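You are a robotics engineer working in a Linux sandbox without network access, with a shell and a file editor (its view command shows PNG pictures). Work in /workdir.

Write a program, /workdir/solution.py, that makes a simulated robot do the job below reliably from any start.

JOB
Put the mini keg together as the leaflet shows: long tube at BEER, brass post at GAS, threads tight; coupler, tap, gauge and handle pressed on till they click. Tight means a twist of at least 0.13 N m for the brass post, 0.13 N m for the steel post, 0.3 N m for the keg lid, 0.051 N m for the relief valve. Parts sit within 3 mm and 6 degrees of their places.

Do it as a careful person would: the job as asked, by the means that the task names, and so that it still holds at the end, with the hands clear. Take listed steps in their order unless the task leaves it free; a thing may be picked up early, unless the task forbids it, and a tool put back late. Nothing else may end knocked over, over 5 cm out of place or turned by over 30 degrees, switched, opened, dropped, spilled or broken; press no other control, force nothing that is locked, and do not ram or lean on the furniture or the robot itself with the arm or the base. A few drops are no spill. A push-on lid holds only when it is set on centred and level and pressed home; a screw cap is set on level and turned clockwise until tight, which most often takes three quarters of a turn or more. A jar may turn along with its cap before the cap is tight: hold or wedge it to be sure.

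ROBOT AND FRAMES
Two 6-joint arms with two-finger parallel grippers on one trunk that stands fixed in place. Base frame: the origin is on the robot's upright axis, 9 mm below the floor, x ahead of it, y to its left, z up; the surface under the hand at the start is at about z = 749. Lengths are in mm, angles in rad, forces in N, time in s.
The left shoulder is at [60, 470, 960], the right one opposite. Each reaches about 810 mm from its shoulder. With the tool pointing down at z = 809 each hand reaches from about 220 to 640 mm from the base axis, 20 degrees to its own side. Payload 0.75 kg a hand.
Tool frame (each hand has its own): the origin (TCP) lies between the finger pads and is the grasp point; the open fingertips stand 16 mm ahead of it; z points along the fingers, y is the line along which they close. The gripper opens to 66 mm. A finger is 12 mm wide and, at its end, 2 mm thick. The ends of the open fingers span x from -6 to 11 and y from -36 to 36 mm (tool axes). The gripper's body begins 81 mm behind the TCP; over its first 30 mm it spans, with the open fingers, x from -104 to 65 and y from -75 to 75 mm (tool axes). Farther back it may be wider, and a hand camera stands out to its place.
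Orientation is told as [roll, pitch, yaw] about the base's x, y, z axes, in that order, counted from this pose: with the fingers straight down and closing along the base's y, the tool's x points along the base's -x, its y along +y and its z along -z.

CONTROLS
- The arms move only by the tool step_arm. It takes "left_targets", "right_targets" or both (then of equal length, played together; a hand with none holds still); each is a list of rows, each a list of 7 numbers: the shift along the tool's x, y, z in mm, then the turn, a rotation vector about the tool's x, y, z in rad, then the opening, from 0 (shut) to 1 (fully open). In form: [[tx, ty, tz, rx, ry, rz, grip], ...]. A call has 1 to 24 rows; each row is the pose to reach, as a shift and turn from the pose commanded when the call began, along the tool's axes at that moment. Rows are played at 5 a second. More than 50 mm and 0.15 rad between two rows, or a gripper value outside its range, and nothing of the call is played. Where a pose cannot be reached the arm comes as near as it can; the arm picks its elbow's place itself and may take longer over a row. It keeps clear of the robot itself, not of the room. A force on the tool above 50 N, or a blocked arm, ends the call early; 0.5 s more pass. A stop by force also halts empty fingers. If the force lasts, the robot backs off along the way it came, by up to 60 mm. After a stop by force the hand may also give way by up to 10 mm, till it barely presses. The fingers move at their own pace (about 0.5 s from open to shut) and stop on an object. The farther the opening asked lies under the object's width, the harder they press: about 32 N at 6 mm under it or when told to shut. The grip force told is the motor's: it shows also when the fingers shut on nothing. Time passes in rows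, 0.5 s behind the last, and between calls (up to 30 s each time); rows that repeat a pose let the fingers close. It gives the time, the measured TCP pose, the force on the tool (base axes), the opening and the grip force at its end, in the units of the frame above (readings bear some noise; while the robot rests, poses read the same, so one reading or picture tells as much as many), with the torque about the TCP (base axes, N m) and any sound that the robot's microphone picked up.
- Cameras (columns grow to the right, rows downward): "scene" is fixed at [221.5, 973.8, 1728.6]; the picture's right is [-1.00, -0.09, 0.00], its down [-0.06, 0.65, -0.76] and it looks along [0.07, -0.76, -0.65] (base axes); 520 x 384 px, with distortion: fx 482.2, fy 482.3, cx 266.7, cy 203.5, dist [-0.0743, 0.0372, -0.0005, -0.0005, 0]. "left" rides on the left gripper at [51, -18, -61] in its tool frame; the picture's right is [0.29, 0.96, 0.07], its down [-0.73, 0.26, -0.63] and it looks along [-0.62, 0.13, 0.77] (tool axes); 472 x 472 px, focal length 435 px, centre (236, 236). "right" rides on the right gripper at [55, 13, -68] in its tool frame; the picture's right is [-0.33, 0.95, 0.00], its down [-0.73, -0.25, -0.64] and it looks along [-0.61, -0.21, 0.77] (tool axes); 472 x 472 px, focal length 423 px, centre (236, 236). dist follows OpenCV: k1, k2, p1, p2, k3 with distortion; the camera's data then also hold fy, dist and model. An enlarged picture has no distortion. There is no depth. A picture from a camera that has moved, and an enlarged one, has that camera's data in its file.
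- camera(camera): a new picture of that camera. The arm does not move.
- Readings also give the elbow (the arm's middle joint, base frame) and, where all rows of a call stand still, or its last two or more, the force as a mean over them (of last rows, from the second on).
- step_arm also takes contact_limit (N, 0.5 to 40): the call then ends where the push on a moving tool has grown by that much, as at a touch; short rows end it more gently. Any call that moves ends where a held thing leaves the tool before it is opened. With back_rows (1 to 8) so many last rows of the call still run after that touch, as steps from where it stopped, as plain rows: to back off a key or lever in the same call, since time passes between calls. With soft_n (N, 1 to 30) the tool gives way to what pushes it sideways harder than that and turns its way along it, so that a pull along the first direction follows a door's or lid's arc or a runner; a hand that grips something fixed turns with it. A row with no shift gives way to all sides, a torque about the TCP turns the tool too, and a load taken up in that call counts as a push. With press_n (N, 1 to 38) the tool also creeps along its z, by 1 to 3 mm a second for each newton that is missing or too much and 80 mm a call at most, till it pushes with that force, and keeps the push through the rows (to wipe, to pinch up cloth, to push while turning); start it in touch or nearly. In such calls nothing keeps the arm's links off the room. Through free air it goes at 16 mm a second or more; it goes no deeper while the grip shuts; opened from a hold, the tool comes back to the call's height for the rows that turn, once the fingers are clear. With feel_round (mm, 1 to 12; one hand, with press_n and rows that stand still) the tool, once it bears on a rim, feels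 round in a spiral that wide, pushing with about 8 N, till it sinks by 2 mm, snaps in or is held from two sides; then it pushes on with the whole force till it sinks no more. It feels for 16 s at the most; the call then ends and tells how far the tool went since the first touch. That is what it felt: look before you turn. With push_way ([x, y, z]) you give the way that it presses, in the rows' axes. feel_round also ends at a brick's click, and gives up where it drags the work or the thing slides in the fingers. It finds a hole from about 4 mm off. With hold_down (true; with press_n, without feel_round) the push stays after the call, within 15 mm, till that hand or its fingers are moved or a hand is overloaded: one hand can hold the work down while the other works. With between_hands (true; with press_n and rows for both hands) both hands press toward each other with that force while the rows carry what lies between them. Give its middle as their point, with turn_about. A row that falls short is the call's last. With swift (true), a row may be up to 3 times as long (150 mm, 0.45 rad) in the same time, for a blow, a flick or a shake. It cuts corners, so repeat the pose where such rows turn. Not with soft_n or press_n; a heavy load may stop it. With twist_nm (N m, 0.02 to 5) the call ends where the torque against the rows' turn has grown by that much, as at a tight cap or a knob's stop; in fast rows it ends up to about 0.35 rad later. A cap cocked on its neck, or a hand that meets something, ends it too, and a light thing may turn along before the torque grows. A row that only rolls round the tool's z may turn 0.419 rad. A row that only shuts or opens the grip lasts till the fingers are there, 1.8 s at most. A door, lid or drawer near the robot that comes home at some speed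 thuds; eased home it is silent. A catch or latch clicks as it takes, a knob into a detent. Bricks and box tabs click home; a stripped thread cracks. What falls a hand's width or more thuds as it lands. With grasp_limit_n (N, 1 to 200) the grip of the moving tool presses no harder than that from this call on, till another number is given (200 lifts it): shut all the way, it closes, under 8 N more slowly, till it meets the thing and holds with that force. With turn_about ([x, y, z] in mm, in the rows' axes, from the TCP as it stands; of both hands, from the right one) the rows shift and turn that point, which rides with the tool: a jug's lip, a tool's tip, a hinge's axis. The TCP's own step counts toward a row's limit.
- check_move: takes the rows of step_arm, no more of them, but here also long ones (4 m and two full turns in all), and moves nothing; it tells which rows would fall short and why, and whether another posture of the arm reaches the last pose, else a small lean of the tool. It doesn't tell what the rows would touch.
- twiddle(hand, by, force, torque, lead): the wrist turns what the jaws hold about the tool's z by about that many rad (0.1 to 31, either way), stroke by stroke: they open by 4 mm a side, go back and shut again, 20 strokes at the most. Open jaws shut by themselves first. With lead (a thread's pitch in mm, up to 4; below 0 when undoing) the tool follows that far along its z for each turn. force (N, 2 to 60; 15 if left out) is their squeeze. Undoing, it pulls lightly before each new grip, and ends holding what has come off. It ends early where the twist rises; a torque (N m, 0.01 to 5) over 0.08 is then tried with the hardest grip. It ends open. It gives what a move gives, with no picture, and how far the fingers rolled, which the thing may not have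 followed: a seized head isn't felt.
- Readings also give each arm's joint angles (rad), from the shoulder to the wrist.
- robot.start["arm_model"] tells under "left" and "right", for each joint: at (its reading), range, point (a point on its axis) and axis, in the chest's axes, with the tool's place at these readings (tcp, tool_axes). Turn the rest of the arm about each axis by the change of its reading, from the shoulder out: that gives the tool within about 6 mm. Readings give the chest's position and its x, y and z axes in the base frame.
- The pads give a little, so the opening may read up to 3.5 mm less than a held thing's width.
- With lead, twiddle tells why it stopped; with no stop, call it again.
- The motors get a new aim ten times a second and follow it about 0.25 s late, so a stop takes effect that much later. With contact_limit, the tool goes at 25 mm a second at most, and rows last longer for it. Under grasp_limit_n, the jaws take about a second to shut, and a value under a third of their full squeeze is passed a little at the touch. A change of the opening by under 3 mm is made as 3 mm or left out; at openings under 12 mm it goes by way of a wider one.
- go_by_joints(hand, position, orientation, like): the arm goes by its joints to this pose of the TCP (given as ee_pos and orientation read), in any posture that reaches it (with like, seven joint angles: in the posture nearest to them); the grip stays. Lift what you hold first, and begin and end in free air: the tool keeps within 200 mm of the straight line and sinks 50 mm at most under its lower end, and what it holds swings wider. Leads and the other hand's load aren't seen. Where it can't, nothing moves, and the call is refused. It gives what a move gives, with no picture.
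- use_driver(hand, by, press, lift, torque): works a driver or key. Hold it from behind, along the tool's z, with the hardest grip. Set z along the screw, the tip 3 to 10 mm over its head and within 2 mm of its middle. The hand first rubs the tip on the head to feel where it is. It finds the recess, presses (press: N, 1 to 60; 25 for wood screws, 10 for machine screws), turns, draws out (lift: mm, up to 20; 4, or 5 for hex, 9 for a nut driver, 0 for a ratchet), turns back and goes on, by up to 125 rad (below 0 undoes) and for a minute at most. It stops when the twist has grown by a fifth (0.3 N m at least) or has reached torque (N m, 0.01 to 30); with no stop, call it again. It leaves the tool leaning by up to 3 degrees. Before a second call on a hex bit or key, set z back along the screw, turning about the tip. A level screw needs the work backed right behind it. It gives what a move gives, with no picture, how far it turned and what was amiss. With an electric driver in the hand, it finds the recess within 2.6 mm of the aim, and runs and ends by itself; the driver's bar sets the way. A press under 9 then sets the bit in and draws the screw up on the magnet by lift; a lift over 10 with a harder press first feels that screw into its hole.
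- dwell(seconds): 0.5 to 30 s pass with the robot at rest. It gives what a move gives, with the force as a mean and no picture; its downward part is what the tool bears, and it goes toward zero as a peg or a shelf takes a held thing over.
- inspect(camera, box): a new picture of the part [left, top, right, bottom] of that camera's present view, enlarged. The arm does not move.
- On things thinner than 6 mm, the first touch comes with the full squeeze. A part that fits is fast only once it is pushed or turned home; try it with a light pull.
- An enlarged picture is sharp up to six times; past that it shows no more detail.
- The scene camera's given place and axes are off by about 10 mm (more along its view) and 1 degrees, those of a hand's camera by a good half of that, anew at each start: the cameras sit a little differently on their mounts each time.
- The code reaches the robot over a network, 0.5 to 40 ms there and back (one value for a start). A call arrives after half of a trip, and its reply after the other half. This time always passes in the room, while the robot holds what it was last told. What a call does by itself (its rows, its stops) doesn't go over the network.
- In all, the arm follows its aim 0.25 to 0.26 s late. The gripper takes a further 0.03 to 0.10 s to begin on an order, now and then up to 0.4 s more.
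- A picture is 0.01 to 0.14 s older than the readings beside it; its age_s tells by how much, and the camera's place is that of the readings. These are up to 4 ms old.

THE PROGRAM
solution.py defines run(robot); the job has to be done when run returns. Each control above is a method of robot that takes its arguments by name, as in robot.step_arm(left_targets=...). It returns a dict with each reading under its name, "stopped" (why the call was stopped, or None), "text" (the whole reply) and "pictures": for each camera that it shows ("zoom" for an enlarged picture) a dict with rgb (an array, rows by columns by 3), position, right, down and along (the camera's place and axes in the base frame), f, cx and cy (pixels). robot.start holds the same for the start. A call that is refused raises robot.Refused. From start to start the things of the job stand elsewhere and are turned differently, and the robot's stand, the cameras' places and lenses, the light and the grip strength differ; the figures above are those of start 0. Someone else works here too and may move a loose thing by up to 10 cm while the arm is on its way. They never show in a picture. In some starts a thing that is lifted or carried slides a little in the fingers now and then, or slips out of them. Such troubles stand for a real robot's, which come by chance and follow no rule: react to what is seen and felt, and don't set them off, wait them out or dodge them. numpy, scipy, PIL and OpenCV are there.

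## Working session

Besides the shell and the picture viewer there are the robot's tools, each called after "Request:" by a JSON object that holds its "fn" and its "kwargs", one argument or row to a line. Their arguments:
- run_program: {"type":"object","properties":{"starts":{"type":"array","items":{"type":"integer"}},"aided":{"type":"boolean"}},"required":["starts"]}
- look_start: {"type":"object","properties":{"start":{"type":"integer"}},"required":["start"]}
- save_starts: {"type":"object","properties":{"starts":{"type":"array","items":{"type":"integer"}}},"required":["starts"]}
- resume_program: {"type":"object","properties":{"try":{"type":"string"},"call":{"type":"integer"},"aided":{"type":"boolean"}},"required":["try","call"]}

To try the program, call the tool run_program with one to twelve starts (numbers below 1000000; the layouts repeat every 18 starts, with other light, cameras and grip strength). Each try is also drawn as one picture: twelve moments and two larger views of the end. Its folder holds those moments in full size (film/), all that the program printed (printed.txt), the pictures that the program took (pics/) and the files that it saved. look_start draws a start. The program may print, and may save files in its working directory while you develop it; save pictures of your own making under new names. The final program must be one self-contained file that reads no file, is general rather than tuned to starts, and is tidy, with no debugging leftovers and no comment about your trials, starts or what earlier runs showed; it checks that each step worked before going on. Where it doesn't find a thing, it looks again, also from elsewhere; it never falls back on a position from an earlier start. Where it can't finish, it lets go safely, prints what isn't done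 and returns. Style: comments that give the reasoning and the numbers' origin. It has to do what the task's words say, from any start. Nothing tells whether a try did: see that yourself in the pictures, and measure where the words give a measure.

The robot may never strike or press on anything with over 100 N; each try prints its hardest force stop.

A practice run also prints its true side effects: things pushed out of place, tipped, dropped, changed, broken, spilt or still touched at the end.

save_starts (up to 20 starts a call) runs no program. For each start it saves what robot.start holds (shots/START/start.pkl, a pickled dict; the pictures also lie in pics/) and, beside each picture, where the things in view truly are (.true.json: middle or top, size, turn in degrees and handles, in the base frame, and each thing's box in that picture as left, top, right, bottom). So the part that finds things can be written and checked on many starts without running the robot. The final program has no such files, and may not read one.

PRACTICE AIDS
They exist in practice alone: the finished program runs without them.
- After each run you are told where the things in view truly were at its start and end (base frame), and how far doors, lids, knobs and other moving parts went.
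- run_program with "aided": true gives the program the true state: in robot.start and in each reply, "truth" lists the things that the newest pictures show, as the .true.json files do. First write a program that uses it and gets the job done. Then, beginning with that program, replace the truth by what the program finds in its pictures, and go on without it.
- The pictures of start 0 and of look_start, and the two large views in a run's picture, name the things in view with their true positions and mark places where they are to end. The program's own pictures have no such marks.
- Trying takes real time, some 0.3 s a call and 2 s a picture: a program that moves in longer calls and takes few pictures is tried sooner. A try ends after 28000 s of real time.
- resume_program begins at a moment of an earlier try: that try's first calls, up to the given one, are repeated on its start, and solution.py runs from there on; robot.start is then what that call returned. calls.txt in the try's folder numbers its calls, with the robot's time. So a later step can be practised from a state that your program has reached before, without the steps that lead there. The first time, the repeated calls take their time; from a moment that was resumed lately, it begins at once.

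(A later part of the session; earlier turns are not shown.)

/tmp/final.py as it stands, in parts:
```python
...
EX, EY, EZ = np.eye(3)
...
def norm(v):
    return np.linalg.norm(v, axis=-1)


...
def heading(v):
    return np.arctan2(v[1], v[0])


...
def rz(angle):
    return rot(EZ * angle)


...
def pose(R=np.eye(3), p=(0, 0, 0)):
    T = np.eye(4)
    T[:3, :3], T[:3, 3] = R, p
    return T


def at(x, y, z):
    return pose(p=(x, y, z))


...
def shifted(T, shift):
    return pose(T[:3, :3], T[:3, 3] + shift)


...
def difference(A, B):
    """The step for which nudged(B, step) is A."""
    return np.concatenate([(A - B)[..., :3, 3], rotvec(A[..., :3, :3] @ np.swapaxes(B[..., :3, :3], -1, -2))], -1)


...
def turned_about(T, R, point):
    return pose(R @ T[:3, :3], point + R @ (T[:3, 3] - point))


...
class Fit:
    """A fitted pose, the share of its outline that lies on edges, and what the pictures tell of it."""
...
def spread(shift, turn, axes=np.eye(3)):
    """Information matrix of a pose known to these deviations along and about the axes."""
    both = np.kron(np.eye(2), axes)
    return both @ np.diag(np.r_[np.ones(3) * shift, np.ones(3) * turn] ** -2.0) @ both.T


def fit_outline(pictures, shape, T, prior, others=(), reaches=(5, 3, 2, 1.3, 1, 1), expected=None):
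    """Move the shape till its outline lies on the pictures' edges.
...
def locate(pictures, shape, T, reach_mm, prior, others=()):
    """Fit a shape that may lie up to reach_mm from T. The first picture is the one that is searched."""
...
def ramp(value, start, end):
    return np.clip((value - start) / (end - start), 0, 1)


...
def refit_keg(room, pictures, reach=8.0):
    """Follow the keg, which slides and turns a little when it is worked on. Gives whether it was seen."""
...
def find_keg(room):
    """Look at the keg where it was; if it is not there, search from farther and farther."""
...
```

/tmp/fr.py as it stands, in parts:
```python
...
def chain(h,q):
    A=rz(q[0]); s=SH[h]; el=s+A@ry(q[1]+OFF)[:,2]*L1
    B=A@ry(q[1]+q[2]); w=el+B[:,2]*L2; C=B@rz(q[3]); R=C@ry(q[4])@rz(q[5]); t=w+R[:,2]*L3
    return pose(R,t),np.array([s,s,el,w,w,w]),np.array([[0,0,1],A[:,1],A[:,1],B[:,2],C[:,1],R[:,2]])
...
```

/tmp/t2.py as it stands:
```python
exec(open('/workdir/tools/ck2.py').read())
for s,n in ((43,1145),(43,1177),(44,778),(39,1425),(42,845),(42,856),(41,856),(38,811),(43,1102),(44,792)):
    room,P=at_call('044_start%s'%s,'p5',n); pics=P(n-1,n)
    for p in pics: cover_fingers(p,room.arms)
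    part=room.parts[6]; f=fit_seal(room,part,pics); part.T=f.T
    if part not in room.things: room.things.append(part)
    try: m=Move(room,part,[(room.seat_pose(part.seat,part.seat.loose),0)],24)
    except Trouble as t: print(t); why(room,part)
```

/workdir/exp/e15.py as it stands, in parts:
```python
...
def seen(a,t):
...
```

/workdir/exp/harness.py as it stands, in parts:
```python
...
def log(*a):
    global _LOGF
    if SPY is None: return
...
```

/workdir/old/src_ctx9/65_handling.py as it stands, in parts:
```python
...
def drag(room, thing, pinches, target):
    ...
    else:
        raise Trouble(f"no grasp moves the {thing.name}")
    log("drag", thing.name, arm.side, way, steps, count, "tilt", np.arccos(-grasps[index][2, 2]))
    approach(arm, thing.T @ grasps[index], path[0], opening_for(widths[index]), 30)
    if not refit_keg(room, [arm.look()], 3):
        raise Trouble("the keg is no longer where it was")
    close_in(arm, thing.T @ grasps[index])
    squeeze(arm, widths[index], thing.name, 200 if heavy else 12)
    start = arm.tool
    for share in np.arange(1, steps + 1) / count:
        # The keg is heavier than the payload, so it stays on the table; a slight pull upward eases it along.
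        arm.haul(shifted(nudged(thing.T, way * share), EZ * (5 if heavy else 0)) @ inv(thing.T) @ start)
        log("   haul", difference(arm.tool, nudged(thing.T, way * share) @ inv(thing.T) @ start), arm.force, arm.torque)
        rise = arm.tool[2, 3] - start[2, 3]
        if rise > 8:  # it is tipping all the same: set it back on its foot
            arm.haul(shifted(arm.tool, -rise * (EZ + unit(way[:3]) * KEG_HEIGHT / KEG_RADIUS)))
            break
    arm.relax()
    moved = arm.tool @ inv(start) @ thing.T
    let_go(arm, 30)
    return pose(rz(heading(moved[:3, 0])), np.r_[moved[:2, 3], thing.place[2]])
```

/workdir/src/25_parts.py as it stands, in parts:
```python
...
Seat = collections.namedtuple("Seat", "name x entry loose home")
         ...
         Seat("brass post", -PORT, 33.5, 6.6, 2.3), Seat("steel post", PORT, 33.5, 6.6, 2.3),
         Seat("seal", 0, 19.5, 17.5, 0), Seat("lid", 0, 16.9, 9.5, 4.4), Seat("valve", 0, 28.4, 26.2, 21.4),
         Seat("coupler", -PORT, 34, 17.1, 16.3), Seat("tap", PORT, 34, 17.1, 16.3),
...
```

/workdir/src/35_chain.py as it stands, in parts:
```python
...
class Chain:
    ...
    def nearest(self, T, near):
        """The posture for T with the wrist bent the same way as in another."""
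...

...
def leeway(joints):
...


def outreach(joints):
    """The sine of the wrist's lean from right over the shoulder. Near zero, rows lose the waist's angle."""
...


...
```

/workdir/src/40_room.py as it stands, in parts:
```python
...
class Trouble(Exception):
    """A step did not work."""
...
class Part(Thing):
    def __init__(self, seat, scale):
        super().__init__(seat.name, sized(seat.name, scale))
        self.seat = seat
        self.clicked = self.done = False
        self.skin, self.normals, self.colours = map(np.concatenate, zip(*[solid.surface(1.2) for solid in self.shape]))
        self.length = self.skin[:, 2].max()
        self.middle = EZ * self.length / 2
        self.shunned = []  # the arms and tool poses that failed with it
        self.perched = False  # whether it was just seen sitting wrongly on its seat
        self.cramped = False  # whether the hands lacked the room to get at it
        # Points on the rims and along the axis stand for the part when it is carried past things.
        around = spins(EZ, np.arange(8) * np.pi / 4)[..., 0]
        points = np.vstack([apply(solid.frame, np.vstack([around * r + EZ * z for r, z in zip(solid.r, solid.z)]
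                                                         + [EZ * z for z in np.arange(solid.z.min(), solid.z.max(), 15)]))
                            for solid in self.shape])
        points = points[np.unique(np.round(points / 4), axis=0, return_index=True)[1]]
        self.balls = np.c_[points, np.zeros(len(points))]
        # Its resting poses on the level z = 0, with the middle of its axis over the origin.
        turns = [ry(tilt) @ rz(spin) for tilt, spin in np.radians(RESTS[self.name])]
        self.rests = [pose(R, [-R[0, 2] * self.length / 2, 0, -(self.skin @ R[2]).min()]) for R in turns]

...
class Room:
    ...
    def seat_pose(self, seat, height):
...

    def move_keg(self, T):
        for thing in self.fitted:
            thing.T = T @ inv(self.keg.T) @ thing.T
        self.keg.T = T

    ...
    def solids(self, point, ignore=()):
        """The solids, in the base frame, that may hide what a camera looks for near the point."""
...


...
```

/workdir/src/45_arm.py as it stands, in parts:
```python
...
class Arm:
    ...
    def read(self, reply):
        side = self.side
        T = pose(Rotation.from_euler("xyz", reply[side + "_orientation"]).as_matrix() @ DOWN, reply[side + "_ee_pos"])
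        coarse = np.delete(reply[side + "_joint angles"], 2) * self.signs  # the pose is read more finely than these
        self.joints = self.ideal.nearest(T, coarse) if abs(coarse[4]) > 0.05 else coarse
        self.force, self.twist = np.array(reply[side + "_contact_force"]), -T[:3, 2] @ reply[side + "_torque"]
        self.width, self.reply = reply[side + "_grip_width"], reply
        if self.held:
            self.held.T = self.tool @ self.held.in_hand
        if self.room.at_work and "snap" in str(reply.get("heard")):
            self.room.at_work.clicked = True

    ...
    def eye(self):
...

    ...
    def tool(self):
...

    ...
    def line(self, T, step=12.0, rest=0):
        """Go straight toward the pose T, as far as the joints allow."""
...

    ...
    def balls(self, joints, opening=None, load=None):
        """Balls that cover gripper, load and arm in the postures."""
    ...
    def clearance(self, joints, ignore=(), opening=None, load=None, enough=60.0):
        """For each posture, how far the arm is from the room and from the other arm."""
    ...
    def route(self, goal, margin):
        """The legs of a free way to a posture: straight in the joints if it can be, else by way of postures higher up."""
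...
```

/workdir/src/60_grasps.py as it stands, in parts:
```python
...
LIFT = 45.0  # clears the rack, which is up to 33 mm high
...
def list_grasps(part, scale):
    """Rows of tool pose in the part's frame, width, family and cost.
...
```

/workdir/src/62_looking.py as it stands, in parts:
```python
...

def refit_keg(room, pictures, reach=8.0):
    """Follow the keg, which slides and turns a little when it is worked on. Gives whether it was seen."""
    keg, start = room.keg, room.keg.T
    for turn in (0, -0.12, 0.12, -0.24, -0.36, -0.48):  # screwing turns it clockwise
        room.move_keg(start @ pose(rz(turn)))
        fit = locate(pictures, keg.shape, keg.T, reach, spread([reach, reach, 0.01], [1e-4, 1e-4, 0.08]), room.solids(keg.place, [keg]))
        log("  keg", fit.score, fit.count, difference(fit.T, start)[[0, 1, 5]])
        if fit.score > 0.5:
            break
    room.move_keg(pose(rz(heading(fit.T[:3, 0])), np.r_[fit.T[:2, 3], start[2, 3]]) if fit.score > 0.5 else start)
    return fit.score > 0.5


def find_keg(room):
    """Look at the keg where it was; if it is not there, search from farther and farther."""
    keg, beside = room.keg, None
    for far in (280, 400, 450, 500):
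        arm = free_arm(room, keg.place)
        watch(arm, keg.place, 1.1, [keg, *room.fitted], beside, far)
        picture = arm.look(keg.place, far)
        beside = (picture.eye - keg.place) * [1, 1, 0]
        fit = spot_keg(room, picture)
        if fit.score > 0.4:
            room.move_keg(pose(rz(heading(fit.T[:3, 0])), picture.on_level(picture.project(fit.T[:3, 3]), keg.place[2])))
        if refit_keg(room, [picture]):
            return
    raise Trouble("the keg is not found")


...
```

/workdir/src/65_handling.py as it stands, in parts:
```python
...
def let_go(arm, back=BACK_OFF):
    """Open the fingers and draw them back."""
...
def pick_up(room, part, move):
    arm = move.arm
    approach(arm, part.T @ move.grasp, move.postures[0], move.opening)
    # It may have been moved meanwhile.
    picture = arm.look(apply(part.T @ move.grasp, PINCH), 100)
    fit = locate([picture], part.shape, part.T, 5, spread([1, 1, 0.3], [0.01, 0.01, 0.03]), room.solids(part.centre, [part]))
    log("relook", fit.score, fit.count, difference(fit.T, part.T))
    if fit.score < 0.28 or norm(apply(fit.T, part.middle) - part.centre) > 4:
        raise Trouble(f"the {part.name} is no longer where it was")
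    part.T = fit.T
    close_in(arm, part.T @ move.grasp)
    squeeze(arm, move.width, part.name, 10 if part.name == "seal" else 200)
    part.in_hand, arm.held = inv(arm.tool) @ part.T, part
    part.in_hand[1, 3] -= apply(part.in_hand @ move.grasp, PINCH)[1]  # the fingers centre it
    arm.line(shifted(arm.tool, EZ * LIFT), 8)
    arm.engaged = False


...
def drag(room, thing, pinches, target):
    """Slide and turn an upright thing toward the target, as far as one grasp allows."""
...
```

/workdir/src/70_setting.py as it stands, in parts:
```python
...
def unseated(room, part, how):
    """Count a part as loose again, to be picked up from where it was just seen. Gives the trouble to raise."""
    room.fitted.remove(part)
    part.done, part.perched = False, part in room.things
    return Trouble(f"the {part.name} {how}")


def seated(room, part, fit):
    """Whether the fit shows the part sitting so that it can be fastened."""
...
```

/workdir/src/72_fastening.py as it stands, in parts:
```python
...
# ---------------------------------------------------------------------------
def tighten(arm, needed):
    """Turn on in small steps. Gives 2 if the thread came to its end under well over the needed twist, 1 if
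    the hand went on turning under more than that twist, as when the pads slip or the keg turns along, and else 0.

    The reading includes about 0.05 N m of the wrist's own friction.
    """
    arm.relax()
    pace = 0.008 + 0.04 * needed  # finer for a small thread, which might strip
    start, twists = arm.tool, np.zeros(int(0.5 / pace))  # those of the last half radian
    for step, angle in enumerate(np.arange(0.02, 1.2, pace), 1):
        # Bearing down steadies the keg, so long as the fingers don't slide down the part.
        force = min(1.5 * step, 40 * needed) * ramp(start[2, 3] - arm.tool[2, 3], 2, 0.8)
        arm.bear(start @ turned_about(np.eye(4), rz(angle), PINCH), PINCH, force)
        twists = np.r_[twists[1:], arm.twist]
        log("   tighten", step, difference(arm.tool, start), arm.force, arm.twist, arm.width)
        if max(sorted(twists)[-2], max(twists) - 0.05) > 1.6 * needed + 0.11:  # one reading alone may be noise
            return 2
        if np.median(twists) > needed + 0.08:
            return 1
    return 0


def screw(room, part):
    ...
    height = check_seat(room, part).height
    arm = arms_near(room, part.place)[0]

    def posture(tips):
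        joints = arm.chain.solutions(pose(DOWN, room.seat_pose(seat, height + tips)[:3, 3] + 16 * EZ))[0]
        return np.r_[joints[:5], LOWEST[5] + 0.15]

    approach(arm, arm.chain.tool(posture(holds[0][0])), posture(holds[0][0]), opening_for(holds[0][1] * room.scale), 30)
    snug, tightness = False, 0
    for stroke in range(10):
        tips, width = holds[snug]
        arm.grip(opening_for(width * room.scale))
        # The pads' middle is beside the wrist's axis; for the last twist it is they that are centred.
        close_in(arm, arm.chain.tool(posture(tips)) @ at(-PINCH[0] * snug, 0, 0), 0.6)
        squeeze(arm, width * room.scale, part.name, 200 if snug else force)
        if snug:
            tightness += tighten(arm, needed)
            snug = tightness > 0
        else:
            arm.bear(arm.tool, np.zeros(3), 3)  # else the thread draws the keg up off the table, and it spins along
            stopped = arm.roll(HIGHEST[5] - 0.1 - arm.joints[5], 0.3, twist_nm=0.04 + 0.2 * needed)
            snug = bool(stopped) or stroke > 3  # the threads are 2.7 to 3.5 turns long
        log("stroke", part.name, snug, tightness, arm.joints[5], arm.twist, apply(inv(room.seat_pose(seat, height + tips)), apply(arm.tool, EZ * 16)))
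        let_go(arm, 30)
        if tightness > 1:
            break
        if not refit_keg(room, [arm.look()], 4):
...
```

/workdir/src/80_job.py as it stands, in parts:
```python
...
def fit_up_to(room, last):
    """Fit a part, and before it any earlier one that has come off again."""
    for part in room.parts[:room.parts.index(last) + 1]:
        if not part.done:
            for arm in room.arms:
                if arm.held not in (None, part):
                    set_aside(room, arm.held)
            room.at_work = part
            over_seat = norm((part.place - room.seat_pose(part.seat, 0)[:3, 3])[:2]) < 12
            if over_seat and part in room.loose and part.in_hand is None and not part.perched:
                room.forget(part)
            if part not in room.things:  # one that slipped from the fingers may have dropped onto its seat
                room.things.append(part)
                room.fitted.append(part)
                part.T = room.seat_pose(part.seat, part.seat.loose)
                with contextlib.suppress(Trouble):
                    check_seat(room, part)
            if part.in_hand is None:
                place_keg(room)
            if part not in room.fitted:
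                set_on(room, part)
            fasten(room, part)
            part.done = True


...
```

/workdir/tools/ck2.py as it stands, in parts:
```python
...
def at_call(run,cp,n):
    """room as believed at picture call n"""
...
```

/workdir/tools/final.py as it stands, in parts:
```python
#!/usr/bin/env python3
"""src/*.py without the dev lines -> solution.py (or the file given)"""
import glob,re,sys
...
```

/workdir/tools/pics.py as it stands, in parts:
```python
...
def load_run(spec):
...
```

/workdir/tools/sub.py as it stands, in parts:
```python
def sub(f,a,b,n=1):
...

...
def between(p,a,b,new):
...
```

```bash
cd /workdir; cp -r src old/src_ctx11; cat tools/sub.py; grep -n "clicked" src/*.py | cut -c1-140; cat > /tmp/e.py <<'E'
exec(open('tools/sub.py').read())
between('62','def refit_keg(','def find_keg(','''def refit_keg(room, pictures, reach=8.0):
    """Follow the keg, which slides a little when it is worked on and may turn along with a thread. Gives whether it was seen."""
    keg, start = room.keg, room.keg.T
    pivot = room.seat_pose(room.at_work.seat, 0)[:3, 3] if room.at_work else keg.place
    best = Fit(start, 0.38)  # a right fit scores 0.4 or more, a wrong one 0.25 at most
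    for turn in (0, -0.15, 0.15, -0.35, -0.55, -0.75, -0.95, -1.15):
        room.move_keg(turned_about(start, rz(turn), pivot))
        others = room.solids(keg.place, [keg])
        fit = locate(pictures, keg.shape, keg.T, reach, spread([reach, reach, 0.01], [1e-4, 1e-4, 0.08]), others)
        # The round body fits at any heading, so the ports have to fit by themselves as well.
        fit.score = min(fit.score, fit_outline(pictures, keg.shape[1:], fit.T, spread(0.5, 0.002), others, (2, 1.3, 1)).score)
        log("  keg", fit.score, fit.count, difference(fit.T, start)[[0, 1, 5]])
        best = max(best, fit, key=lambda fit: fit.score)
        if best.score > 0.54:
            break
    room.move_keg(pose(rz(heading(best.T[:3, 0])), np.r_[best.T[:2, 3], start[2, 3]]))
    return best.count > 0


''')
import re,glob
for f in glob.glob('src/*.py'):
    s=open(f).read(); t=s.replace('.clicked','.fast')
    if t!=s: open(f,'w').write(t)
sub('40','''        self.fast = self.done = False
''','''        self.done = False
        self.fast = False  # whether it has clicked, or been turned onto its thread
''')
sub('40','''    def move_keg(self, T):''','''    def over_seat(self, part):
        return norm((part.place - self.seat_pose(part.seat, 0)[:3, 3])[:2]) < 12

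    def move_keg(self, T):''')
sub('80','''            over_seat = norm((part.place - room.seat_pose(part.seat, 0)[:3, 3])[:2]) < 12
            if over_seat and part''','''            if room.over_seat(part) and part''')
sub('65','''        part.perched = False
        move''','''        part.perched = False
        part.fast &= room.over_seat(part)
        if part.fast:  # lifted, it would take the keg along
            raise Trouble(f"the {part.name} is fast, but seems out of place")
        move''')
sub('65','''    arm.line(shifted(arm.tool, EZ * LIFT), 8)
    arm.engaged = False
''','''    start = arm.tool
    arm.line(shifted(start, EZ * LIFT), 8)
    if arm.force[2] < -9:  # the heaviest part and the joints' friction read as 6 N
        arm.line(start, 8)
        let_go(arm)
        raise Trouble(f"the {part.name} is caught on something")
    arm.engaged = False
''')
sub('72','def tighten(arm, needed):','def tighten(arm, needed, weight):')
sub('72','min(1.5 * step, 40 * needed) * ramp(start[2, 3] - arm.tool[2, 3], 2, 0.8)','min(2 * step, weight) * ramp(start[2, 3] - arm.tool[2, 3], 3.8, 2.5)')
sub('72','    snug, tightness = False, 0\n','    snug, tightness, weight = False, 0, 40 * needed\n')
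sub('72','''        if snug:
            tightness += tighten(arm, needed)
            snug = tightness > 0
''','''        part.fast = True
        if snug:
            tightness += tighten(arm, needed, weight)
            snug, weight = tightness > 0, min(weight + 12, 32)
''')
E
python3 /tmp/e.py; grep -n "def ramp" -A3 src/*.py; grep -n "clicked" src/*.py exp/harness.py | cut -c1-140;  tools/L 052 65 1385 1460 | grep -v "aim\|keg" | cut -c1-150; tools/L 052 76 745 880 | grep -v "aim" | cut -c1-150 | head -70
```

```text
def sub(f,a,b,n=1):
    import glob
    f=glob.glob('/workdir/src/%s*'%f)[0]; s=open(f).read(); assert s.count(a)>=1,(f,a); assert n==0 or s.count(a)==1,('many',f,a); open(f,'w').write(s.replace(a,b))

import glob
def between(p,a,b,new):
    f=glob.glob('/workdir/src/%s*'%p)[0]; s=open(f).read(); i=s.index(a); j=s.index(b,i) if b else len(s); open(f,'w').write(s[:i]+new+s[j:])
src/25_parts.py:109:# it first meets its seat, where the fingers let it go, and where it ends once it has dropped, been screwed or clicked.
src/40_room.py:48:        self.clicked = self.done = False
src/45_arm.py:63:            self.room.at_work.clicked = True
src/72_fastening.py:105:    if not part.clicked:
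src/72_fastening.py:112:            if part.clicked or arm.force[2] > 40 or norm(apply(arm.tool, point) - apply(tool, point)) > 6:
src/72_fastening.py:115:            log("   bear", force, apply(arm.tool, point) - apply(tool, point), arm.force, part.clicked)
src/72_fastening.py:120:    if not part.clicked:
src/72_fastening.py:121:        raise Trouble(f"the {part.name} has not clicked")
src/55_recognise.py:17:def ramp(value, start, end):
src/55_recognise.py-18-    return np.clip((value - start) / (end - start), 0, 1)
src/55_recognise.py-19-
src/55_recognise.py-20-
src/25_parts.py:109:# it first meets its seat, where the fingers let it go, and where it ends once it has dropped, been screwed or clicked.
src/40_room.py:49:        self.fast = False  # whether it has clicked, or been turned onto its thread
src/72_fastening.py:122:        raise Trouble(f"the {part.name} has not clicked")
#1385 lower [0.31 -0.05 10.29] 5.58 [7. 4.1 2.5]
#1387 lower [0.27 0.22 12.86] 12.56 [6.2 6.9 -0.9]
#1388 lower [-0.02 -0.32 9.67] 7.56 [6.3 5.6 1.3]
#1390 lower [-0.16 -0.06 10.45] 12.39 [1.2 0.4 1.9]
#1391 lower [-0.13 0.49 10.74] 5.45 [2.2 -4.5 12.2]
#1396 in hand 0.52 327.21 0.89 [-0.47 1.09 -2.43 0.01 -0.01 -0.01] [-64.51 0.16 74.37]
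#1396 sits [1.82 74.37 0.01 -1.32]
#1410 in hand 0.52 316.83 0.89 [0.62 -1.14 2.83 -0.01 0.01 0.01] [-61.09 0.81 76.12]
#1410 sits [1.99 76.12 0.01 -1.29]
#1424 in hand 0.49 332.85 0.89 [0.12 -0.09 0.4 0. 0.00 -0.00] [-63.01 0.17 73.23]
#1424 sits [0.29 73.23 0.00 -1.31]
#1425 lower [-0.15 1.10 11.35] 8.57 [3. 0.1 9.]
#1427 lower [-0.72 0.74 13.67] 12.06 [6.4 5.4 0.]
#1428 lower [-0.72 0.63 11.50] 7.06 [5.3 6.4 2.4]
#1430 lower [0.45 0.14 13.46] 14.10 [1. 0.2 1.3]
#1431 lower [0.65 0.32 11.44] 8.46 [0.9 -0.6 8.7]
#1433 lower [0.09 0.30 14.87] 12.64 [5.8 5.5 0.6]
#1434 lower [-0.21 0.53 10.81] 7.64 [5.9 5.2 2.6]
#1439 in hand 0.49 307.38 0.90 [-0.8 1.34 -1.10 0.01 -0.00 -0.00] [-64.82 -0.81 77.13]
#1439 sits [2.30 77.13 0.01 -1.31]
#1449 in hand 0.50 329.71 0.89 [0.65 -0.95 0.65 -0.01 0.00 0.00] [-61.44 0.72 73.10]
#1449 sits [1.62 73.10 0.01 -1.30]
#1449 TROUBLE the gauge does not go on 
#1453 plan gauge right 1.99 True tilt 0.72 37.4 [365.02 42.31 938.97] 1.0
#1460 in hand 0.55 247.97 0.90 [1.89 3.41 -0.76 0.10 -0.06 -0.00] [-66.24 2.90 86.18]
#1460 sits [6.67 86.18 0.12 -1.84]
#745 in [-0.04 -0.05 0.20]
#747 squeeze lid 55.7 57.38 [0.09 -0. -0.]
#754 keg 0.76 300.33 [-0.23 -0.12 -0.00]
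#754 in hand 0.65 403.97 0.99 [-0.20 0.22 1.07 -0.01 -0.00 0.] [-3.35 2.55 29.95]
#754 sits [4.36 29.95 0.00 1.57]
#766 keg 0.57 256.65 [0.19 -0.44 0.00]
#766 in hand 0.54 406.87 0.99 [0.14 -0.51 0.11 -0.01 -0.00 0.] [-0.13 0.16 20.26]
#766 sits [0.17 20.26 0.01 1.56]
#767 lower [-0.65 -0.18 6.14] 6.11 [-4. 7.9 -2.7]
#768 lower [-0.16 -0.18 2.34] 1.11 [-0.5 -0.6 1.4]
#769 lower [-0.16 -0.18 2.04] -0.88 [0.2 0.8 5.2]
#773 keg 0.56 233.73 [0.91 0.42 -0.01]
#773 in hand 0.57 405.71 0.99 [0.66 -0.26 0.67 -0.01 0. -0.] [-0.33 -0.87 12.13]
#773 sits [0.89 12.13 0.01 1.58]
#778 keg 0.53 279.31 [-2.29 4.46 -0.00]
#778 in hand 0.61 402.92 0.99 [-0.54 0.59 -0.96 -0.01 -0.00 0.] [2.17 -3.78 24.47]
#778 sits [4.66 24.47 0.02 1.59]
#790 keg 0.57 267.39 [-0.27 -0.11 0.00]
#790 in hand 0.61 407.06 0.99 [-0.17 0.08 0.04 0.00 0.00 0.] [0.40 0.33 20.00]
#790 sits [0.52 20.00 0.00 1.57]
#791 lower [-0.44 0.15 5.34] 5.84 [1.2 -1.6 1.4]
#792 lower [-0.31 0.25 2.07] 0.34 [1. 0.2 10.5]
#796 keg 0.53 241.33 [1.15 0.44 -0.01]
#796 in hand 0.59 406.58 0.99 [0.89 -0.63 0.63 -0.01 0.00 -0.00] [-0.47 -0.84 12.12]
#796 sits [0.94 12.12 0.01 1.58]
#801 keg 0.49 294.93 [-2.58 5.38 -0.00]
#801 keg 0.38 303.13 [-2.61 5.30 -0.10]
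#801 keg 0.47 262.63 [-2.62 5.31 0.09]
#801 keg 0.36 292.81 [-2.61 5.32 -0.23]
#801 keg 0.35 292.05 [-2.59 5.34 -0.35]
#801 keg 0.36 293.70 [-2.58 5.35 -0.48]
#801 keg 0.59 195.87 [-2.44 5.46 -0.01]
#801 in hand 0.60 400.97 0.99 [-0.24 -0.31 -0.24 -0.01 -0.00 0.] [2.20 -4.94 25.15]
#801 sits [5.76 25.15 0.02 1.59]
#811 keg 0.54 272.65 [-1.28 -0.69 0.02]
#811 in hand 0.54 407.39 0.99 [-0.58 0.77 0.37 0.00 0.00 0.] [0.77 1.55 20.14]
#811 sits [1.79 20.14 0.00 1.54]
#825 keg 0.57 260.16 [0.21 0.08 -0.00]
#825 in hand 0.59 406.41 0.99 [-0.16 0.02 -0.69 -0.00 0.00 0.] [-0.30 0.00 16.58]
#825 sits [0.31 16.58 0.00 1.57]
#830 keg 0.53 310.99 [-0.11 -0.19 -0.]
#830 in hand 0.61 403.58 0.99 [0.04 -0.01 -0.06 0.00 -0.00 -0.] [-0.63 -0.29 27.25]
#830 sits [0.72 27.25 0.00 1.57]
#840 keg 0.55 270.07 [0.19 0.24 -0.00]
#840 in hand 0.56 405.57 0.99 [0.03 -0.06 0.34 -0. 0.00 -0.] [-0.09 -0.24 20.42]
#840 sits [0.26 20.42 0.00 1.57]
#841 lower [-0.64 0.41 5.66] 6.27 [1. -1.4 1.]
#842 lower [-0.04 0.24 2.55] 0.66 [1.8 0.7 9.6]
#844 lower [-1.61 2.86 5.16] 0.0 [1.9 0.6 3.9]
#846 lower [-0.35 -0.23 8.06] 8.37 [1.9 -1.2 4.8]
#847 lower [-0.54 -1.10 5.57] 3.06 [2.1 -2.9 11.9]
#849 lower [-0.06 0.29 7.37] 6.66 [-0.4 0.2 -3.]
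#850 lower [-0.61 -0.55 5.67] 1.66 [-0.4 -0.5 7.5]
#855 keg 0.52 245.72 [-2.16 3.27 -0.00]
#855 in hand 0.62 413.97 0.99 [-0.11 0.86 -0.13 0.10 0.01 0.00] [1.40 -2.49 17.56]
#855 sits [2.86 17.56 0.11 1.57]
#863 keg 0.55 266.58 [0.12 0.12 0.00]
#863 in hand 0.53 412.54 0.99 [0.09 -0.19 0.16 -0.01 0.00 -0.] [0.20 -0.15 20.29]
#863 sits [0.28 20.29 0.01 1.57]
#864 lower [-0.21 0.71 5.30] 6.14 [0.7 -0.2 0.5]
#865 lower [0.24 0.27 2.61] 0.30 [1.4 0.3 6.2]
#867 lower [-1.13 3.62 5.69] 0.0 [-0.5 2.8 4.1]
#869 lower [0.66 0.21 7.82] 7.13 [1.2 -0.1 2.3]
#871 lower [-0.92 -0.86 12.31] 8.90 [3.3 -7.3 -0.6]
#876 keg 0.50 272.58 [-0.86 5.22 -0.03]
#876 in hand 0.62 407.41 0.99 [0.48 -0.39 0.25 -0.01 0.00 -0.00] [1.85 -5.53 28.74]
#876 sits [6.17 28.74 0.01 1.6]
#876 TROUBLE the lid does not go on 
#880 keg 0.83 265.53 [-0.06 -0.05 0.00]
#880 plan lid left 0.93 True tilt 0.18 55.7 [285.50 -35.43 889.17] 1.0
```

```bash
cd /workdir
python3 - <<'E'
import glob,re,collections,numpy as np
R=collections.defaultdict(list); S=collections.defaultdict(list)
for d in sorted(glob.glob('runs/05[12]_start*')+glob.glob('runs/047_start*')):
    part=None; low=False; first=True
    for l in open(d+'/log.txt'):
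        if '=====' in l: part=l.split('=====')[1].strip(); first=True
        if ' lower ' in l: low=True
        if ' plan ' in l: low=False
        if ' sits ' in l and low:
            v=list(map(float,re.search(r'\[(.*?)\]',l)[1].split())); R[part].append(round(v[1],1)); low=False
        if ' on seat '+str(part) in l and first:
            v=list(map(float,re.search(r'\[(.*?)\]',l)[1].split())); S[part].append(round(v[1],1)); first=False
for p in R:
    print(p,sorted(R[p])); print('    after',np.percentile(S[p],[0,10,50,90,100]).round(1))
E
tools/L 052 79 1190 1240 | grep -v "aim" | cut -c1-150; tools/L 052 75 880 975 | grep -v "aim\|lower\|keg" | cut -c1-150
```

```text
long tube [-103.9, -103.7, -103.1, -102.5, -101.7, -101.5, -101.4, -101.3, -100.9, -100.8, -100.8, -100.6, -100.5, -100.4, -100.3, -100.3, -100.3, -100.3, -100.1, -100.0, -100.0, -100.0, -99.8, -99.8, -99.8, -99.7, -99.6, -99.5, -99.4, -99.4, -99.3, -99.3, -98.9, -98.8, -97.0]
    after [-130.1 -130.1 -130.  -130.  -128.8]
short tube [-8.3, -8.2, -7.6, -7.4, -7.4, -7.2, -6.6, -6.4, -6.4, -6.2, -6.2, -6.1, -6.1, -6.0, -6.0, -6.0, -6.0, -5.8, -5.7, -5.7, -5.7, -5.5, -5.5, -5.4, -5.4, -5.4, -5.3, -5.3, -5.0, -5.0, -4.9, -4.8, -4.8, -4.8, -4.6, 15.1]
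    after [-31.9 -31.9 -31.8 -31.8 -30.5]
poppet [6.4, 6.4, 6.4, 6.4, 6.5, 6.5, 6.6, 6.8, 6.9, 7.0, 7.0, 7.0, 7.0, 7.0, 7.0, 7.0, 7.1, 7.1, 7.1, 7.1, 7.1, 7.1, 7.1, 7.1, 7.1, 7.1, 7.1, 7.1, 7.1, 7.1, 7.1, 7.1, 7.1, 7.1, 7.1, 7.1, 7.1, 7.1, 7.1, 7.1, 7.1, 7.2, 7.2, 7.2, 7.2, 7.2, 7.2, 7.2, 7.2, 7.2, 7.2, 7.3, 7.3, 7.3, 7.3, 7.3, 7.3, 7.3, 7.3, 7.3, 7.4, 7.4, 7.4, 7.4, 7.4, 7.4, 7.4, 8.3, 8.4, 8.7]
    after [7.2 7.2 7.3 7.4 7.4]
brass post [5.9, 6.0, 6.1, 6.1, 6.2, 6.2, 6.2, 6.3, 6.3, 6.4, 6.4, 6.5, 6.5, 6.5, 6.5, 6.5, 6.5, 6.6, 6.7, 6.8, 6.8, 6.8, 7.0, 7.1, 7.2, 7.2, 7.2, 7.3, 7.3, 7.4, 7.4, 7.5, 7.6, 7.6, 7.7, 23.7, 25.2]
    after [2.3 6.  6.5 7.3 7.5]
steel post [6.0, 6.0, 6.1, 6.1, 6.2, 6.2, 6.3, 6.3, 6.3, 6.3, 6.3, 6.4, 6.4, 6.5, 6.7, 6.7, 6.7, 6.7, 6.7, 6.7, 6.8, 6.8, 6.9, 7.2, 7.2, 7.2, 7.3, 7.3, 7.3, 7.5, 7.6, 7.6, 7.6, 7.6, 7.7, 13.9, 16.6, 20.7]
    after [6.  6.2 6.7 7.4 7.7]
lid [9.3, 9.5, 9.6, 9.7, 9.8, 9.8, 9.8, 10.0, 10.0, 10.1, 10.2, 10.2, 10.2, 10.3, 10.3, 10.4, 10.4, 10.5, 10.6, 10.8, 10.9, 11.0, 11.0, 11.0, 11.1, 11.1, 11.4, 11.4, 11.5, 11.5, 11.5, 11.5, 11.8, 11.9, 12.1, 12.1, 17.6, 20.1, 28.7]
    after [ 5.1  9.7 10.6 11.8 11.9]
valve [24.9, 25.0, 25.1, 25.1, 25.1, 25.2, 25.3, 25.3, 25.4, 25.4, 25.4, 25.4, 25.5, 25.5, 25.6, 25.6, 25.7, 26.0, 26.0, 26.0, 26.0, 26.1, 26.1, 26.1, 26.2, 26.2, 26.2, 26.2, 26.4, 26.4, 26.5, 26.6, 27.0, 27.3]
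    after [24.9 25.1 25.6 26.3 26.4]
coupler [16.9, 17.0, 17.1, 17.1, 17.1, 17.1, 17.2, 17.2, 17.2, 17.2, 17.2, 17.2, 17.2, 17.2, 17.3, 17.3, 17.3, 17.3, 17.3, 17.3, 17.3, 17.3, 17.3, 17.3, 17.3, 17.4, 17.5, 17.5, 17.5, 17.5, 17.6, 17.6, 17.6, 19.6, 19.6, 22.6, 22.7, 23.8, 24.0, 24.2, 24.2, 24.3, 25.0, 25.1, 25.2, 25.4, 26.4, 26.5, 26.5, 26.6, 26.7, 26.8, 27.4, 27.4, 27.5, 27.6, 27.9, 27.9, 28.3, 28.3, 28.4, 28.8, 29.6, 30.3, 30.7, 31.3, 32.1, 33.7, 33.8, 35.0, 36.1, 36.1, 37.4]
    after [17.1 17.2 17.3 17.6 22.7]
tap [17.1, 17.1, 17.1, 17.1, 17.1, 17.1, 17.2, 17.2, 17.2, 17.2, 17.2, 17.2, 17.2, 17.2, 17.2, 17.2, 17.2, 17.2, 17.3, 17.3, 17.3, 17.3, 17.3, 17.3, 17.3, 17.4, 17.4, 17.4, 17.4, 17.4, 17.7, 39.0]
    after [17.1 17.2 17.3 17.5 30. ]
gauge [59.8, 59.9, 59.9, 60.0, 60.0, 60.1, 60.1, 60.1, 60.1, 60.1, 60.2, 60.2, 60.2, 60.2, 60.2, 60.2, 60.2, 60.2, 60.3, 60.3, 60.3, 60.3, 60.4, 60.4, 60.4, 60.4, 60.5, 60.5, 60.5, 60.7, 61.1, 69.5, 71.7, 72.9, 73.1, 74.3, 74.4, 77.1]
    after [59.7 59.8 60.1 60.5 60.6]
handle [59.4, 59.5, 59.8, 60.0, 60.0, 60.1, 60.1, 60.2, 60.2, 60.2, 60.2, 60.2, 60.2, 60.2, 60.3, 60.3, 60.3, 60.3, 60.3, 60.3, 60.3, 60.3, 60.4, 60.4, 60.5, 60.5, 60.6, 60.7, 60.8, 60.9, 61.0, 70.0, 74.1, 74.9, 75.1, 75.2, 75.6, 75.7, 76.0, 78.9]
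    after [59.3 60.  60.3 60.5 60.6]
#1194 keg 0.70 192.94 [-0.15 0.26 0.00]
#1194 in hand 0.52 352.02 0.91 [-0.41 0.25 1.84 0.00 -0.00 0.03] [-62.55 0.21 38.21]
#1194 sits [0.34 38.21 0.00 -1.80]
#1195 lower [-0.28 -0.72 17.51] 18.69 [-4.2 1.8 -0.5]
#1196 lower [-0.50 0.32 12.57] 12.51 [0.9 -1.7 1.5]
#1197 lower [0.00 0.03 7.16] 7.51 [0.5 -1. 2.]
#1198 lower [0.11 -0.25 1.74] 2.16 [-0.3 -0.7 1.6]
#1199 lower [0.17 -0.53 1.72] -0.25 [0.7 -0.1 3.]
#1200 lower [0.19 -0.75 1.65] -2.25 [-0.1 0.5 5.1]
#1204 keg 0.81 181.58 [0.43 -0.63 -0.]
#1204 in hand 0.62 331.57 0.94 [0.42 -0.20 -1.60 -0.00 0.00 -0.03] [-62.94 0.29 17.14]
#1204 sits [0.24 17.14 0.01 -1.87]
#1215 keg 0.79 222.67 [-0.18 -0.01 0.00]
#1215 on seat coupler 0.63 392.35 0.89 [0.38 17.20 0.00 -1.87]
#1215 drag coupler left [-0.27 0.25 0. 0.00 0. 1.87] 10 10 tilt 0.17
#1216 TROUBLE the left arm has no free way 
#1218 keg 0.83 201.34 [-0.27 0.12 -0.00]
#1218 stand [300. 60. 895.62] 0.0 0.71 1.15 []
#1224 keg 0.77 202.38 [0.33 0.24 0.00]
#1224 on seat coupler 0.61 388.04 0.89 [0.45 17.33 0.00 -1.86]
#1224 drag coupler left [-0.29 0.28 0. 0.00 -0.00 1.86] 10 10 tilt 0.17
#1225 TROUBLE the left arm has no free way 
#1227 keg 0.83 198.52 [0.19 0.04 0.00]
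#1227 stand [300. 60. 895.62] 0.0 0.71 1.16 []
#1233 keg 0.76 218.99 [-0.11 0.1 0.00]
#1233 on seat coupler 0.64 392.73 0.9 [0.39 17.27 0.00 -1.87]
#1233 drag coupler left [-0.25 0.31 0. 0.00 0.00 1.87] 10 10 tilt 0.17
#1239 keg 0.91 94.74 [-0.02 -0.17 -0.00]
#882 examine seal 0.54 [0.68 0.57 0.93] [-0.55 -0.23 0.1] [0.01 -0.01 1.]
#882 plan seal right 2.30 True tilt 0.0 5.05 [350.82 14.72 929.04] 1.0
#884 relook 0.73 174.55 [-0.16 0.03 -0.58 -0.00 0. -0.]
#887 in [0.18 -0.50 0.23]
#889 squeeze seal 4.1 5.05 [-0.09 0.19 -0.]
#897 in hand 0.36 350.69 0.67 [1.82 -5.40 -1.74 -0.08 0.08 -0.11] [-3.96 -4.35 33.02]
#897 sits [8.57 33.02 0.22 -1.43]
#904 in hand 0.39 336.05 0.63 [-0.46 -2.14 0.93 -0.09 0.00 -0.03] [-1.99 0.18 36.80]
#904 sits [5.8 36.80 0.18 -1.35]
#914 in hand 0.36 334.45 0.63 [-0.14 -0.35 0.14 -0.00 -0.00 -0.01] [-0.22 -0.35 22.29]
#914 sits [0.71 22.29 0.10 -1.32]
#934 on seat seal 0.64 263.32 0.89 [5.24 9.06 0.42 0.39]
#934 push seal left 1.16 0.0 [-0.98 0.69 0.93 -0.07 1.51 2.03]
#946 spread 47.0 47.00 [-0.7 2.1 2.1]
#966 on seat seal 0.55 394.06 0.87 [27.88 10.78 0.41 0.59]
#972 on seat seal 0.45 307.43 0.85 [28.95 12.89 0.48 0.43]
#972 TROUBLE the seal does not sit on its seat 
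```

```bash
cd /workdir; cat tools/noway.py; python3 - <<'E'
import glob,re,collections,numpy as np
for d in sorted(glob.glob('runs/05[12]_start*')+glob.glob('runs/047_start*')):
    part=None; low=False; R=[]; pl=[]
    for l in open(d+'/log.txt'):
        if '=====' in l: part=l.split('=====')[1].strip()
        if ' lower ' in l: low=True
        if ' plan ' in l:
            low=False
            if part in('coupler','tap') and 'True' in l: w=l.split(); pl.append((w[3],w[4],w[8],w[9]))
        if ' sits ' in l and low and part=='coupler':
            v=list(map(float,re.search(r'\[(.*?)\]',l)[1].split())); R.append(round(v[1],1)); low=False
    print(d[5:],R,pl)
E
```

```text
exec(open('tools/ck2.py').read())
np.set_printoptions(precision=2,suppress=True,linewidth=150)
def tr(arm,goal):
    out=[]
    for m in (35,22,15):
        t=time.time()
        try: arm.route(goal,m); out.append('%d ok %.1fs'%(m,time.time()-t))
        except NoWay: out.append('%d NO %.1fs'%(m,time.time()-t))
    print(arm.side,arm.joints,goal,arm.clearance(np.array([arm.joints,goal])),out)
home=lambda arm:np.array([-0.15 * arm.sign, -0.55, 2.0, 0, 1.3, 0])
room,_=at_call('051_start69','found',229); arm=room.arms[0]; p=room.parts[9]
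g=Grasps(room,p); c,J=reach_costs(arm,p.T@g.poses,opening_for(g.widths),LIFT,[p]); arm.opening=arm.width=46
for i in np.flatnonzero(np.isfinite(c))[::3]: tr(arm,arm.chain.nearest(p.T@g.poses[i]@at(0,0,-40),J[i]))
for run,cp,n,side in (('051_start68','p11',1485,1),('051_start70','p11',1534,1),('051_start71','p5',804,0),('051_start65','p3',726,1)):
    room,_=at_call(run,cp,n); print(run)
    tr(room.arms[side],home(room.arms[side])); tr(room.arms[1-side],home(room.arms[1-side]))
047_start49 [17.5] [('coupler', 'right', '0.698', '30.478'), ('tap', 'right', '1.047', '30.478')]
047_start50 [17.2] [('coupler', 'right', '1.571', '30.049'), ('tap', 'right', '1.222', '34.309')]
047_start51 [17.3] [('coupler', 'right', '1.047', '28.535'), ('tap', 'right', '1.396', '32.581')]
047_start52 [17.3] [('coupler', 'right', '1.047', '26.85'), ('tap', 'right', '0.873', '30.656')]
047_start53 [17.3] [('coupler', 'right', '0.873', '27.137'), ('tap', 'right', '1.396', '30.984')]
047_start54 [17.5] [('coupler', 'right', '1.396', '26.555'), ('tap', 'right', '1.047', '30.32')]
047_start55 [17.3] [('coupler', 'right', '0.698', '32.614'), ('tap', 'right', '1.222', '32.614')]
047_start56 [19.6, 19.6] [('coupler', 'right', '0.873', '26.581')]
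047_start57 [17.3] [('coupler', 'right', '1.222', '29.784'), ('tap', 'right', '1.222', '34.006')]
047_start58 [17.1] [('coupler', 'right', '0.698', '31.139'), ('tap', 'right', '1.571', '31.139')]
047_start59 [17.3] [('coupler', 'left', '0.0', '29.014'), ('tap', 'right', '1.571', '33.127')]
047_start60 [17.0] [('coupler', 'right', '1.222', '28.405'), ('tap', 'right', '1.396', '32.433')]
051_start62 [17.3] [('coupler', 'right', '1.396', '30.771'), ('tap', 'right', '1.047', '30.771')]
051_start63 [24.0, 17.2] [('coupler', 'left', '1.396', '31.603'), ('tap', 'right', '1.047', '31.603')]
051_start64 [17.1] [('coupler', 'right', '0.873', '32.949'), ('tap', 'right', '1.571', '32.949')]
051_start65 [26.8, 24.3, 26.6, 23.8, 24.2, 26.7, 25.4, 28.4, 22.6, 27.4, 30.3, 24.2, 29.6, 28.8, 27.5, 35.0, 36.1, 22.7, 27.9, 25.0, 30.7, 37.4, 31.3, 33.8, 33.7, 17.5] [('coupler', 'right', '0.873', '30.975'), ('coupler', 'right', '0.865', '30.0'), ('coupler', 'right', '0.876', '29.2'), ('coupler', 'right', '0.904', '29.2'), ('coupler', 'right', '0.873', '30.975'), ('coupler', 'right', '0.903', '30.0'), ('coupler', 'right', '0.906', '29.2'), ('coupler', 'right', '0.977', '29.2'), ('coupler', 'right', '0.873', '30.975'), ('coupler', 'right', '1.222', '30.975')]
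051_start66 [25.2, 28.3, 26.5, 36.1, 27.9, 26.5, 27.4, 26.4, 28.3, 32.1, 27.6, 25.1, 17.2] [('coupler', 'left', '0.873', '31.412'), ('coupler', 'left', '0.875', '30.5'), ('coupler', 'left', '0.865', '30.5'), ('coupler', 'left', '0.857', '30.5'), ('coupler', 'left', '0.873', '31.412'), ('tap', 'right', '0.873', '31.412')]
051_start67 [17.6] [('coupler', 'right', '1.396', '30.442'), ('tap', 'right', '1.047', '30.442')]
051_start68 [16.9] [('coupler', 'right', '1.396', '34.316'), ('tap', 'right', '1.222', '30.055')]
051_start69 [] []
051_start70 [17.2] [('coupler', 'right', '1.047', '30.662'), ('tap', 'right', '1.047', '30.662')]
051_start71 [17.3] [('coupler', 'right', '1.047', '30.999'), ('tap', 'right', '1.396', '30.999')]
051_start72 [17.6] [('coupler', 'right', '1.396', '30.32'), ('tap', 'right', '1.222', '30.32')]
051_start73 [17.3] [('coupler', 'right', '0.873', '32.678'), ('tap', 'right', '1.047', '32.678')]
052_start65 [17.6] [('coupler', 'right', '1.047', '30.976'), ('tap', 'right', '0.873', '30.976')]
052_start66 [17.3] [('coupler', 'left', '0.873', '31.402'), ('coupler', 'left', '1.047', '31.402'), ('tap', 'right', '1.047', '31.402')]
052_start69 [17.2] [('coupler', 'left', '0.873', '32.603'), ('tap', 'right', '1.396', '32.603')]
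052_start74 [17.5] [('coupler', 'right', '0.873', '30.351'), ('tap', 'right', '1.047', '30.351')]
052_start75 [17.3] [('coupler', 'right', '1.222', '33.944'), ('tap', 'right', '0.873', '29.729')]
052_start76 [17.2] [('coupler', 'right', '0.873', '31.169'), ('tap', 'right', '1.571', '31.169')]
052_start77 [17.2] [('coupler', 'left', '0.873', '33.157'), ('tap', 'right', '0.873', '33.157')]
052_start78 [17.1] [('coupler', 'right', '1.396', '32.461'), ('tap', 'right', '1.396', '32.461')]
052_start79 [17.1] [('coupler', 'left', '1.047', '33.886'), ('tap', 'right', '0.873', '33.886')]
052_start80 [] []
052_start81 [17.2] [('coupler', 'left', '1.222', '31.617'), ('tap', 'right', '1.571', '31.617')]
052_start82 [17.4] [('coupler', 'right', '1.047', '32.921'), ('tap', 'right', '1.396', '32.921')]
```

```bash
cd /workdir; python3 - <<'E'
exec(open('tools/sub.py').read())
sub('25','Seat("lid", 0, 16.9, 9.5, 4.4)','Seat("lid", 0, 16.9, 10.4, 4.4)')
E
cat > /tmp/t.py <<'E'
exec(open('tools/ck2.py').read())
np.set_printoptions(precision=2,suppress=True,linewidth=150)
room,_=at_call('052_start79','p8',1215); room.fitted=room.parts[:10]; part=room.parts[9]
d,C,looks,F=load_run('52:79')
for arm in room.arms: arm.read(C[1216][3])
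def approach(arm,tool,joints,opening,back):
    arm.opening=opening
    goal=arm.chain.nearest(tool@at(0,0,-back),joints)
    print(arm.side,arm.joints,goal,joints,'gaps',arm.clearance(np.array([arm.joints,goal])),'outreach',outreach(np.array([arm.joints,goal])),'leeway',leeway(np.array([arm.joints,goal])),arm.width,arm.opening)
    b=arm.balls(np.array([arm.joints,goal]))
    print({t.name:room.clearance(b,[o for o in room.things+['table'] if o is not t]).round() for t in room.things if room.clearance(b,[o for o in room.things+['table'] if o is not t]).min()<50})
    for k in range(4):
      for m in (35,20):
        t=time.time()
        try: w=arm.route(goal,m); print(m,'ok',len(w),round(time.time()-t,1))
        except NoWay: print(m,'no',round(time.time()-t,1))
    path=np.linspace(arm.joints,goal,20); print(arm.clearance(path)); print(outreach(path))
    raise SystemExit
pinches = [(T, width) for T, width, _, cost in list_grasps(part, room.scale) if cost < 0.2]
drag(room,part,pinches,room.seat_pose(part.seat,17.2))
E
python3 /tmp/t.py; grep -n "def outreach" -A12 src/35_chain.py; grep -n "def leeway" -A6 src/35_chain.py; grep -n "^LOWEST" src/35_chain.py
```

```text
drag coupler left [ 0.07  0.3  -0.04  0.01  0.01  1.87] 10 10 tilt 0.17
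left [-0.47  0.37  1.71 -1.44  1.17 -1.18] [-0.92  0.49  1.21  0.03  1.27 -0.15] [-0.92  0.52  1.25  0.03  1.19 -0.15] gaps [44.71 17.96] outreach [0.97 0.93] leeway [0.82 0.7 ] 65.6 47.8864047628395
{'keg': array([60., 36.]), 'short tube': array([60., 45.]), 'poppet': array([60., 32.]), 'brass post': array([60., 26.]), 'seal': array([60., 48.]), 'lid': array([60., 29.]), 'valve': array([60., 30.]), 'coupler': array([45., 18.])}
35 ok 3 3.0
20 no 3.3
35 ok 3 1.1
20 no 3.1
35 no 3.2
20 no 3.1
35 ok 3 1.7
20 ok 3 1.5
[44.71 39.38 34.85 24.42 16.09 11.07  8.16  6.76  6.17  7.02  9.55 11.2  13.07 14.83 16.47 18.24 16.8  15.98 16.45 17.96]
[0.97 0.97 0.97 0.96 0.96 0.96 0.96 0.96 0.95 0.95 0.95 0.95 0.94 0.94 0.94 0.94 0.94 0.93 0.93 0.93]
83:def outreach(joints):
84-    """The sine of the wrist's lean from right over the shoulder. Near zero, rows lose the waist's angle."""
85-    return np.sin(joints[..., 1] + (joints[..., 2] + CRANK) / 2)
86-
87-
88-def fingers(opening):
89-    """The corners of the two fingers' front 41 mm, from their outlines in the hand cameras."""
90-    corners = np.array([(-1.8, 0, 16), (8.3, 0, 16), (8.3, 1.6, 16), (-1.8, 1.6, 16),
91-                        (-15.9, 3.84, -25), (15, 3.84, -25), (16.5, 19.5, -25), (-13.9, 19.5, -25)])
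92-    return [(corners + EY * opening / 2) * [1, side, 1] for side in (1, -1)]
93-
94-
95-def gripper_balls():
79:def leeway(joints):
80-    return np.minimum(joints - LOWEST, HIGHEST - joints).min(-1)
81-
82-
83-def outreach(joints):
84-    """The sine of the wrist's lean from right over the shoulder. Near zero, rows lose the waist's angle."""
85-    return np.sin(joints[..., 1] + (joints[..., 2] + CRANK) / 2)
6:LOWEST = np.array([-3.0, -1.7, 0.45, -3.0, -1.78, -3.0])
```

```bash
cd /workdir; python3 - <<'E'
s=open('/tmp/t.py').read()
i=s.index('    for k in range(4):'); j=s.index('    raise SystemExit')
s=s[:i]+'''    for e in (arm.joints,goal):
        for up in (0.1,0.2,0.4,0.8):
            v=e.copy(); v[1]-=up; path=np.linspace(e,v,12); print(up,arm.clearance(path),norm(arm.chain.tool(path)[:,:3,3]-arm.chain.tool(e)[:3,3])[[1,-1]])
    for up in (0.1,0.2,0.4,0.8):
        path=np.linspace(arm.joints,goal,12)-np.eye(6)[1]*up; print(up,arm.clearance(path),outreach(path).min())
'''+s[j:]
open('/tmp/t2.py','w').write(s)
E
python3 /tmp/t2.py
```

```text
drag coupler left [ 0.07  0.3  -0.04  0.01  0.01  1.87] 10 10 tilt 0.17
left [-0.47  0.37  1.71 -1.44  1.17 -1.18] [-0.92  0.49  1.21  0.03  1.27 -0.15] [-0.92  0.52  1.25  0.03  1.19 -0.15] gaps [44.71 17.96] outreach [0.97 0.93] leeway [0.82 0.7 ] 65.6 47.8864047628395
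{'keg': array([60., 36.]), 'short tube': array([60., 45.]), 'poppet': array([60., 32.]), 'brass post': array([60., 26.]), 'seal': array([60., 48.]), 'lid': array([60., 29.]), 'valve': array([60., 30.]), 'coupler': array([45., 18.])}
0.1 [44.71 48.36 52.1  55.91 59.77 60.   60.   60.   60.   60.   60.   60.  ] [ 4.4  48.41]
0.2 [44.71 52.1  59.77 60.   60.   60.   60.   60.   60.   60.   60.   60.  ] [ 8.81 96.7 ]
0.4 [44.71 59.77 60.   60.   60.   60.   60.   60.   60.   60.   60.   60.  ] [ 17.61 192.44]
0.8 [44.71 60.   60.   60.   60.   60.   60.   60.   60.   60.   60.   60.  ] [ 35.21 377.2 ]
0.1 [17.96 17.91 17.86 17.82 18.23 19.62 21.89 24.86 28.11 31.73 34.73 37.62] [ 4.77 52.44]
0.2 [17.96 17.86 18.23 21.89 28.11 34.73 40.76 47.73 55.44 60.   60.   60.  ] [  9.54 104.76]
0.4 [17.96 18.23 28.11 40.76 55.44 60.   60.   60.   60.   60.   60.   60.  ] [ 19.08 208.46]
0.8 [17.96 28.11 55.44 60.   60.   60.   60.   60.   60.   60.   60.   60.  ] [ 38.15 408.62]
0.1 [60.   60.   60.   57.93 51.64 46.   39.79 33.09 26.69 23.65 28.48 37.62] 0.8860698670469639
0.2 [60.   60.   60.   60.   60.   60.   60.   60.   59.88 60.   60.   60.  ] 0.8353652571285196
0.4 [60. 60. 60. 60. 60. 60. 60. 60. 60. 60. 60. 60.] 0.7095059778532028
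0.8 [60. 60. 60. 60. 60. 60. 60. 60. 60. 60. 60. 60.] 0.37907540267528844
```

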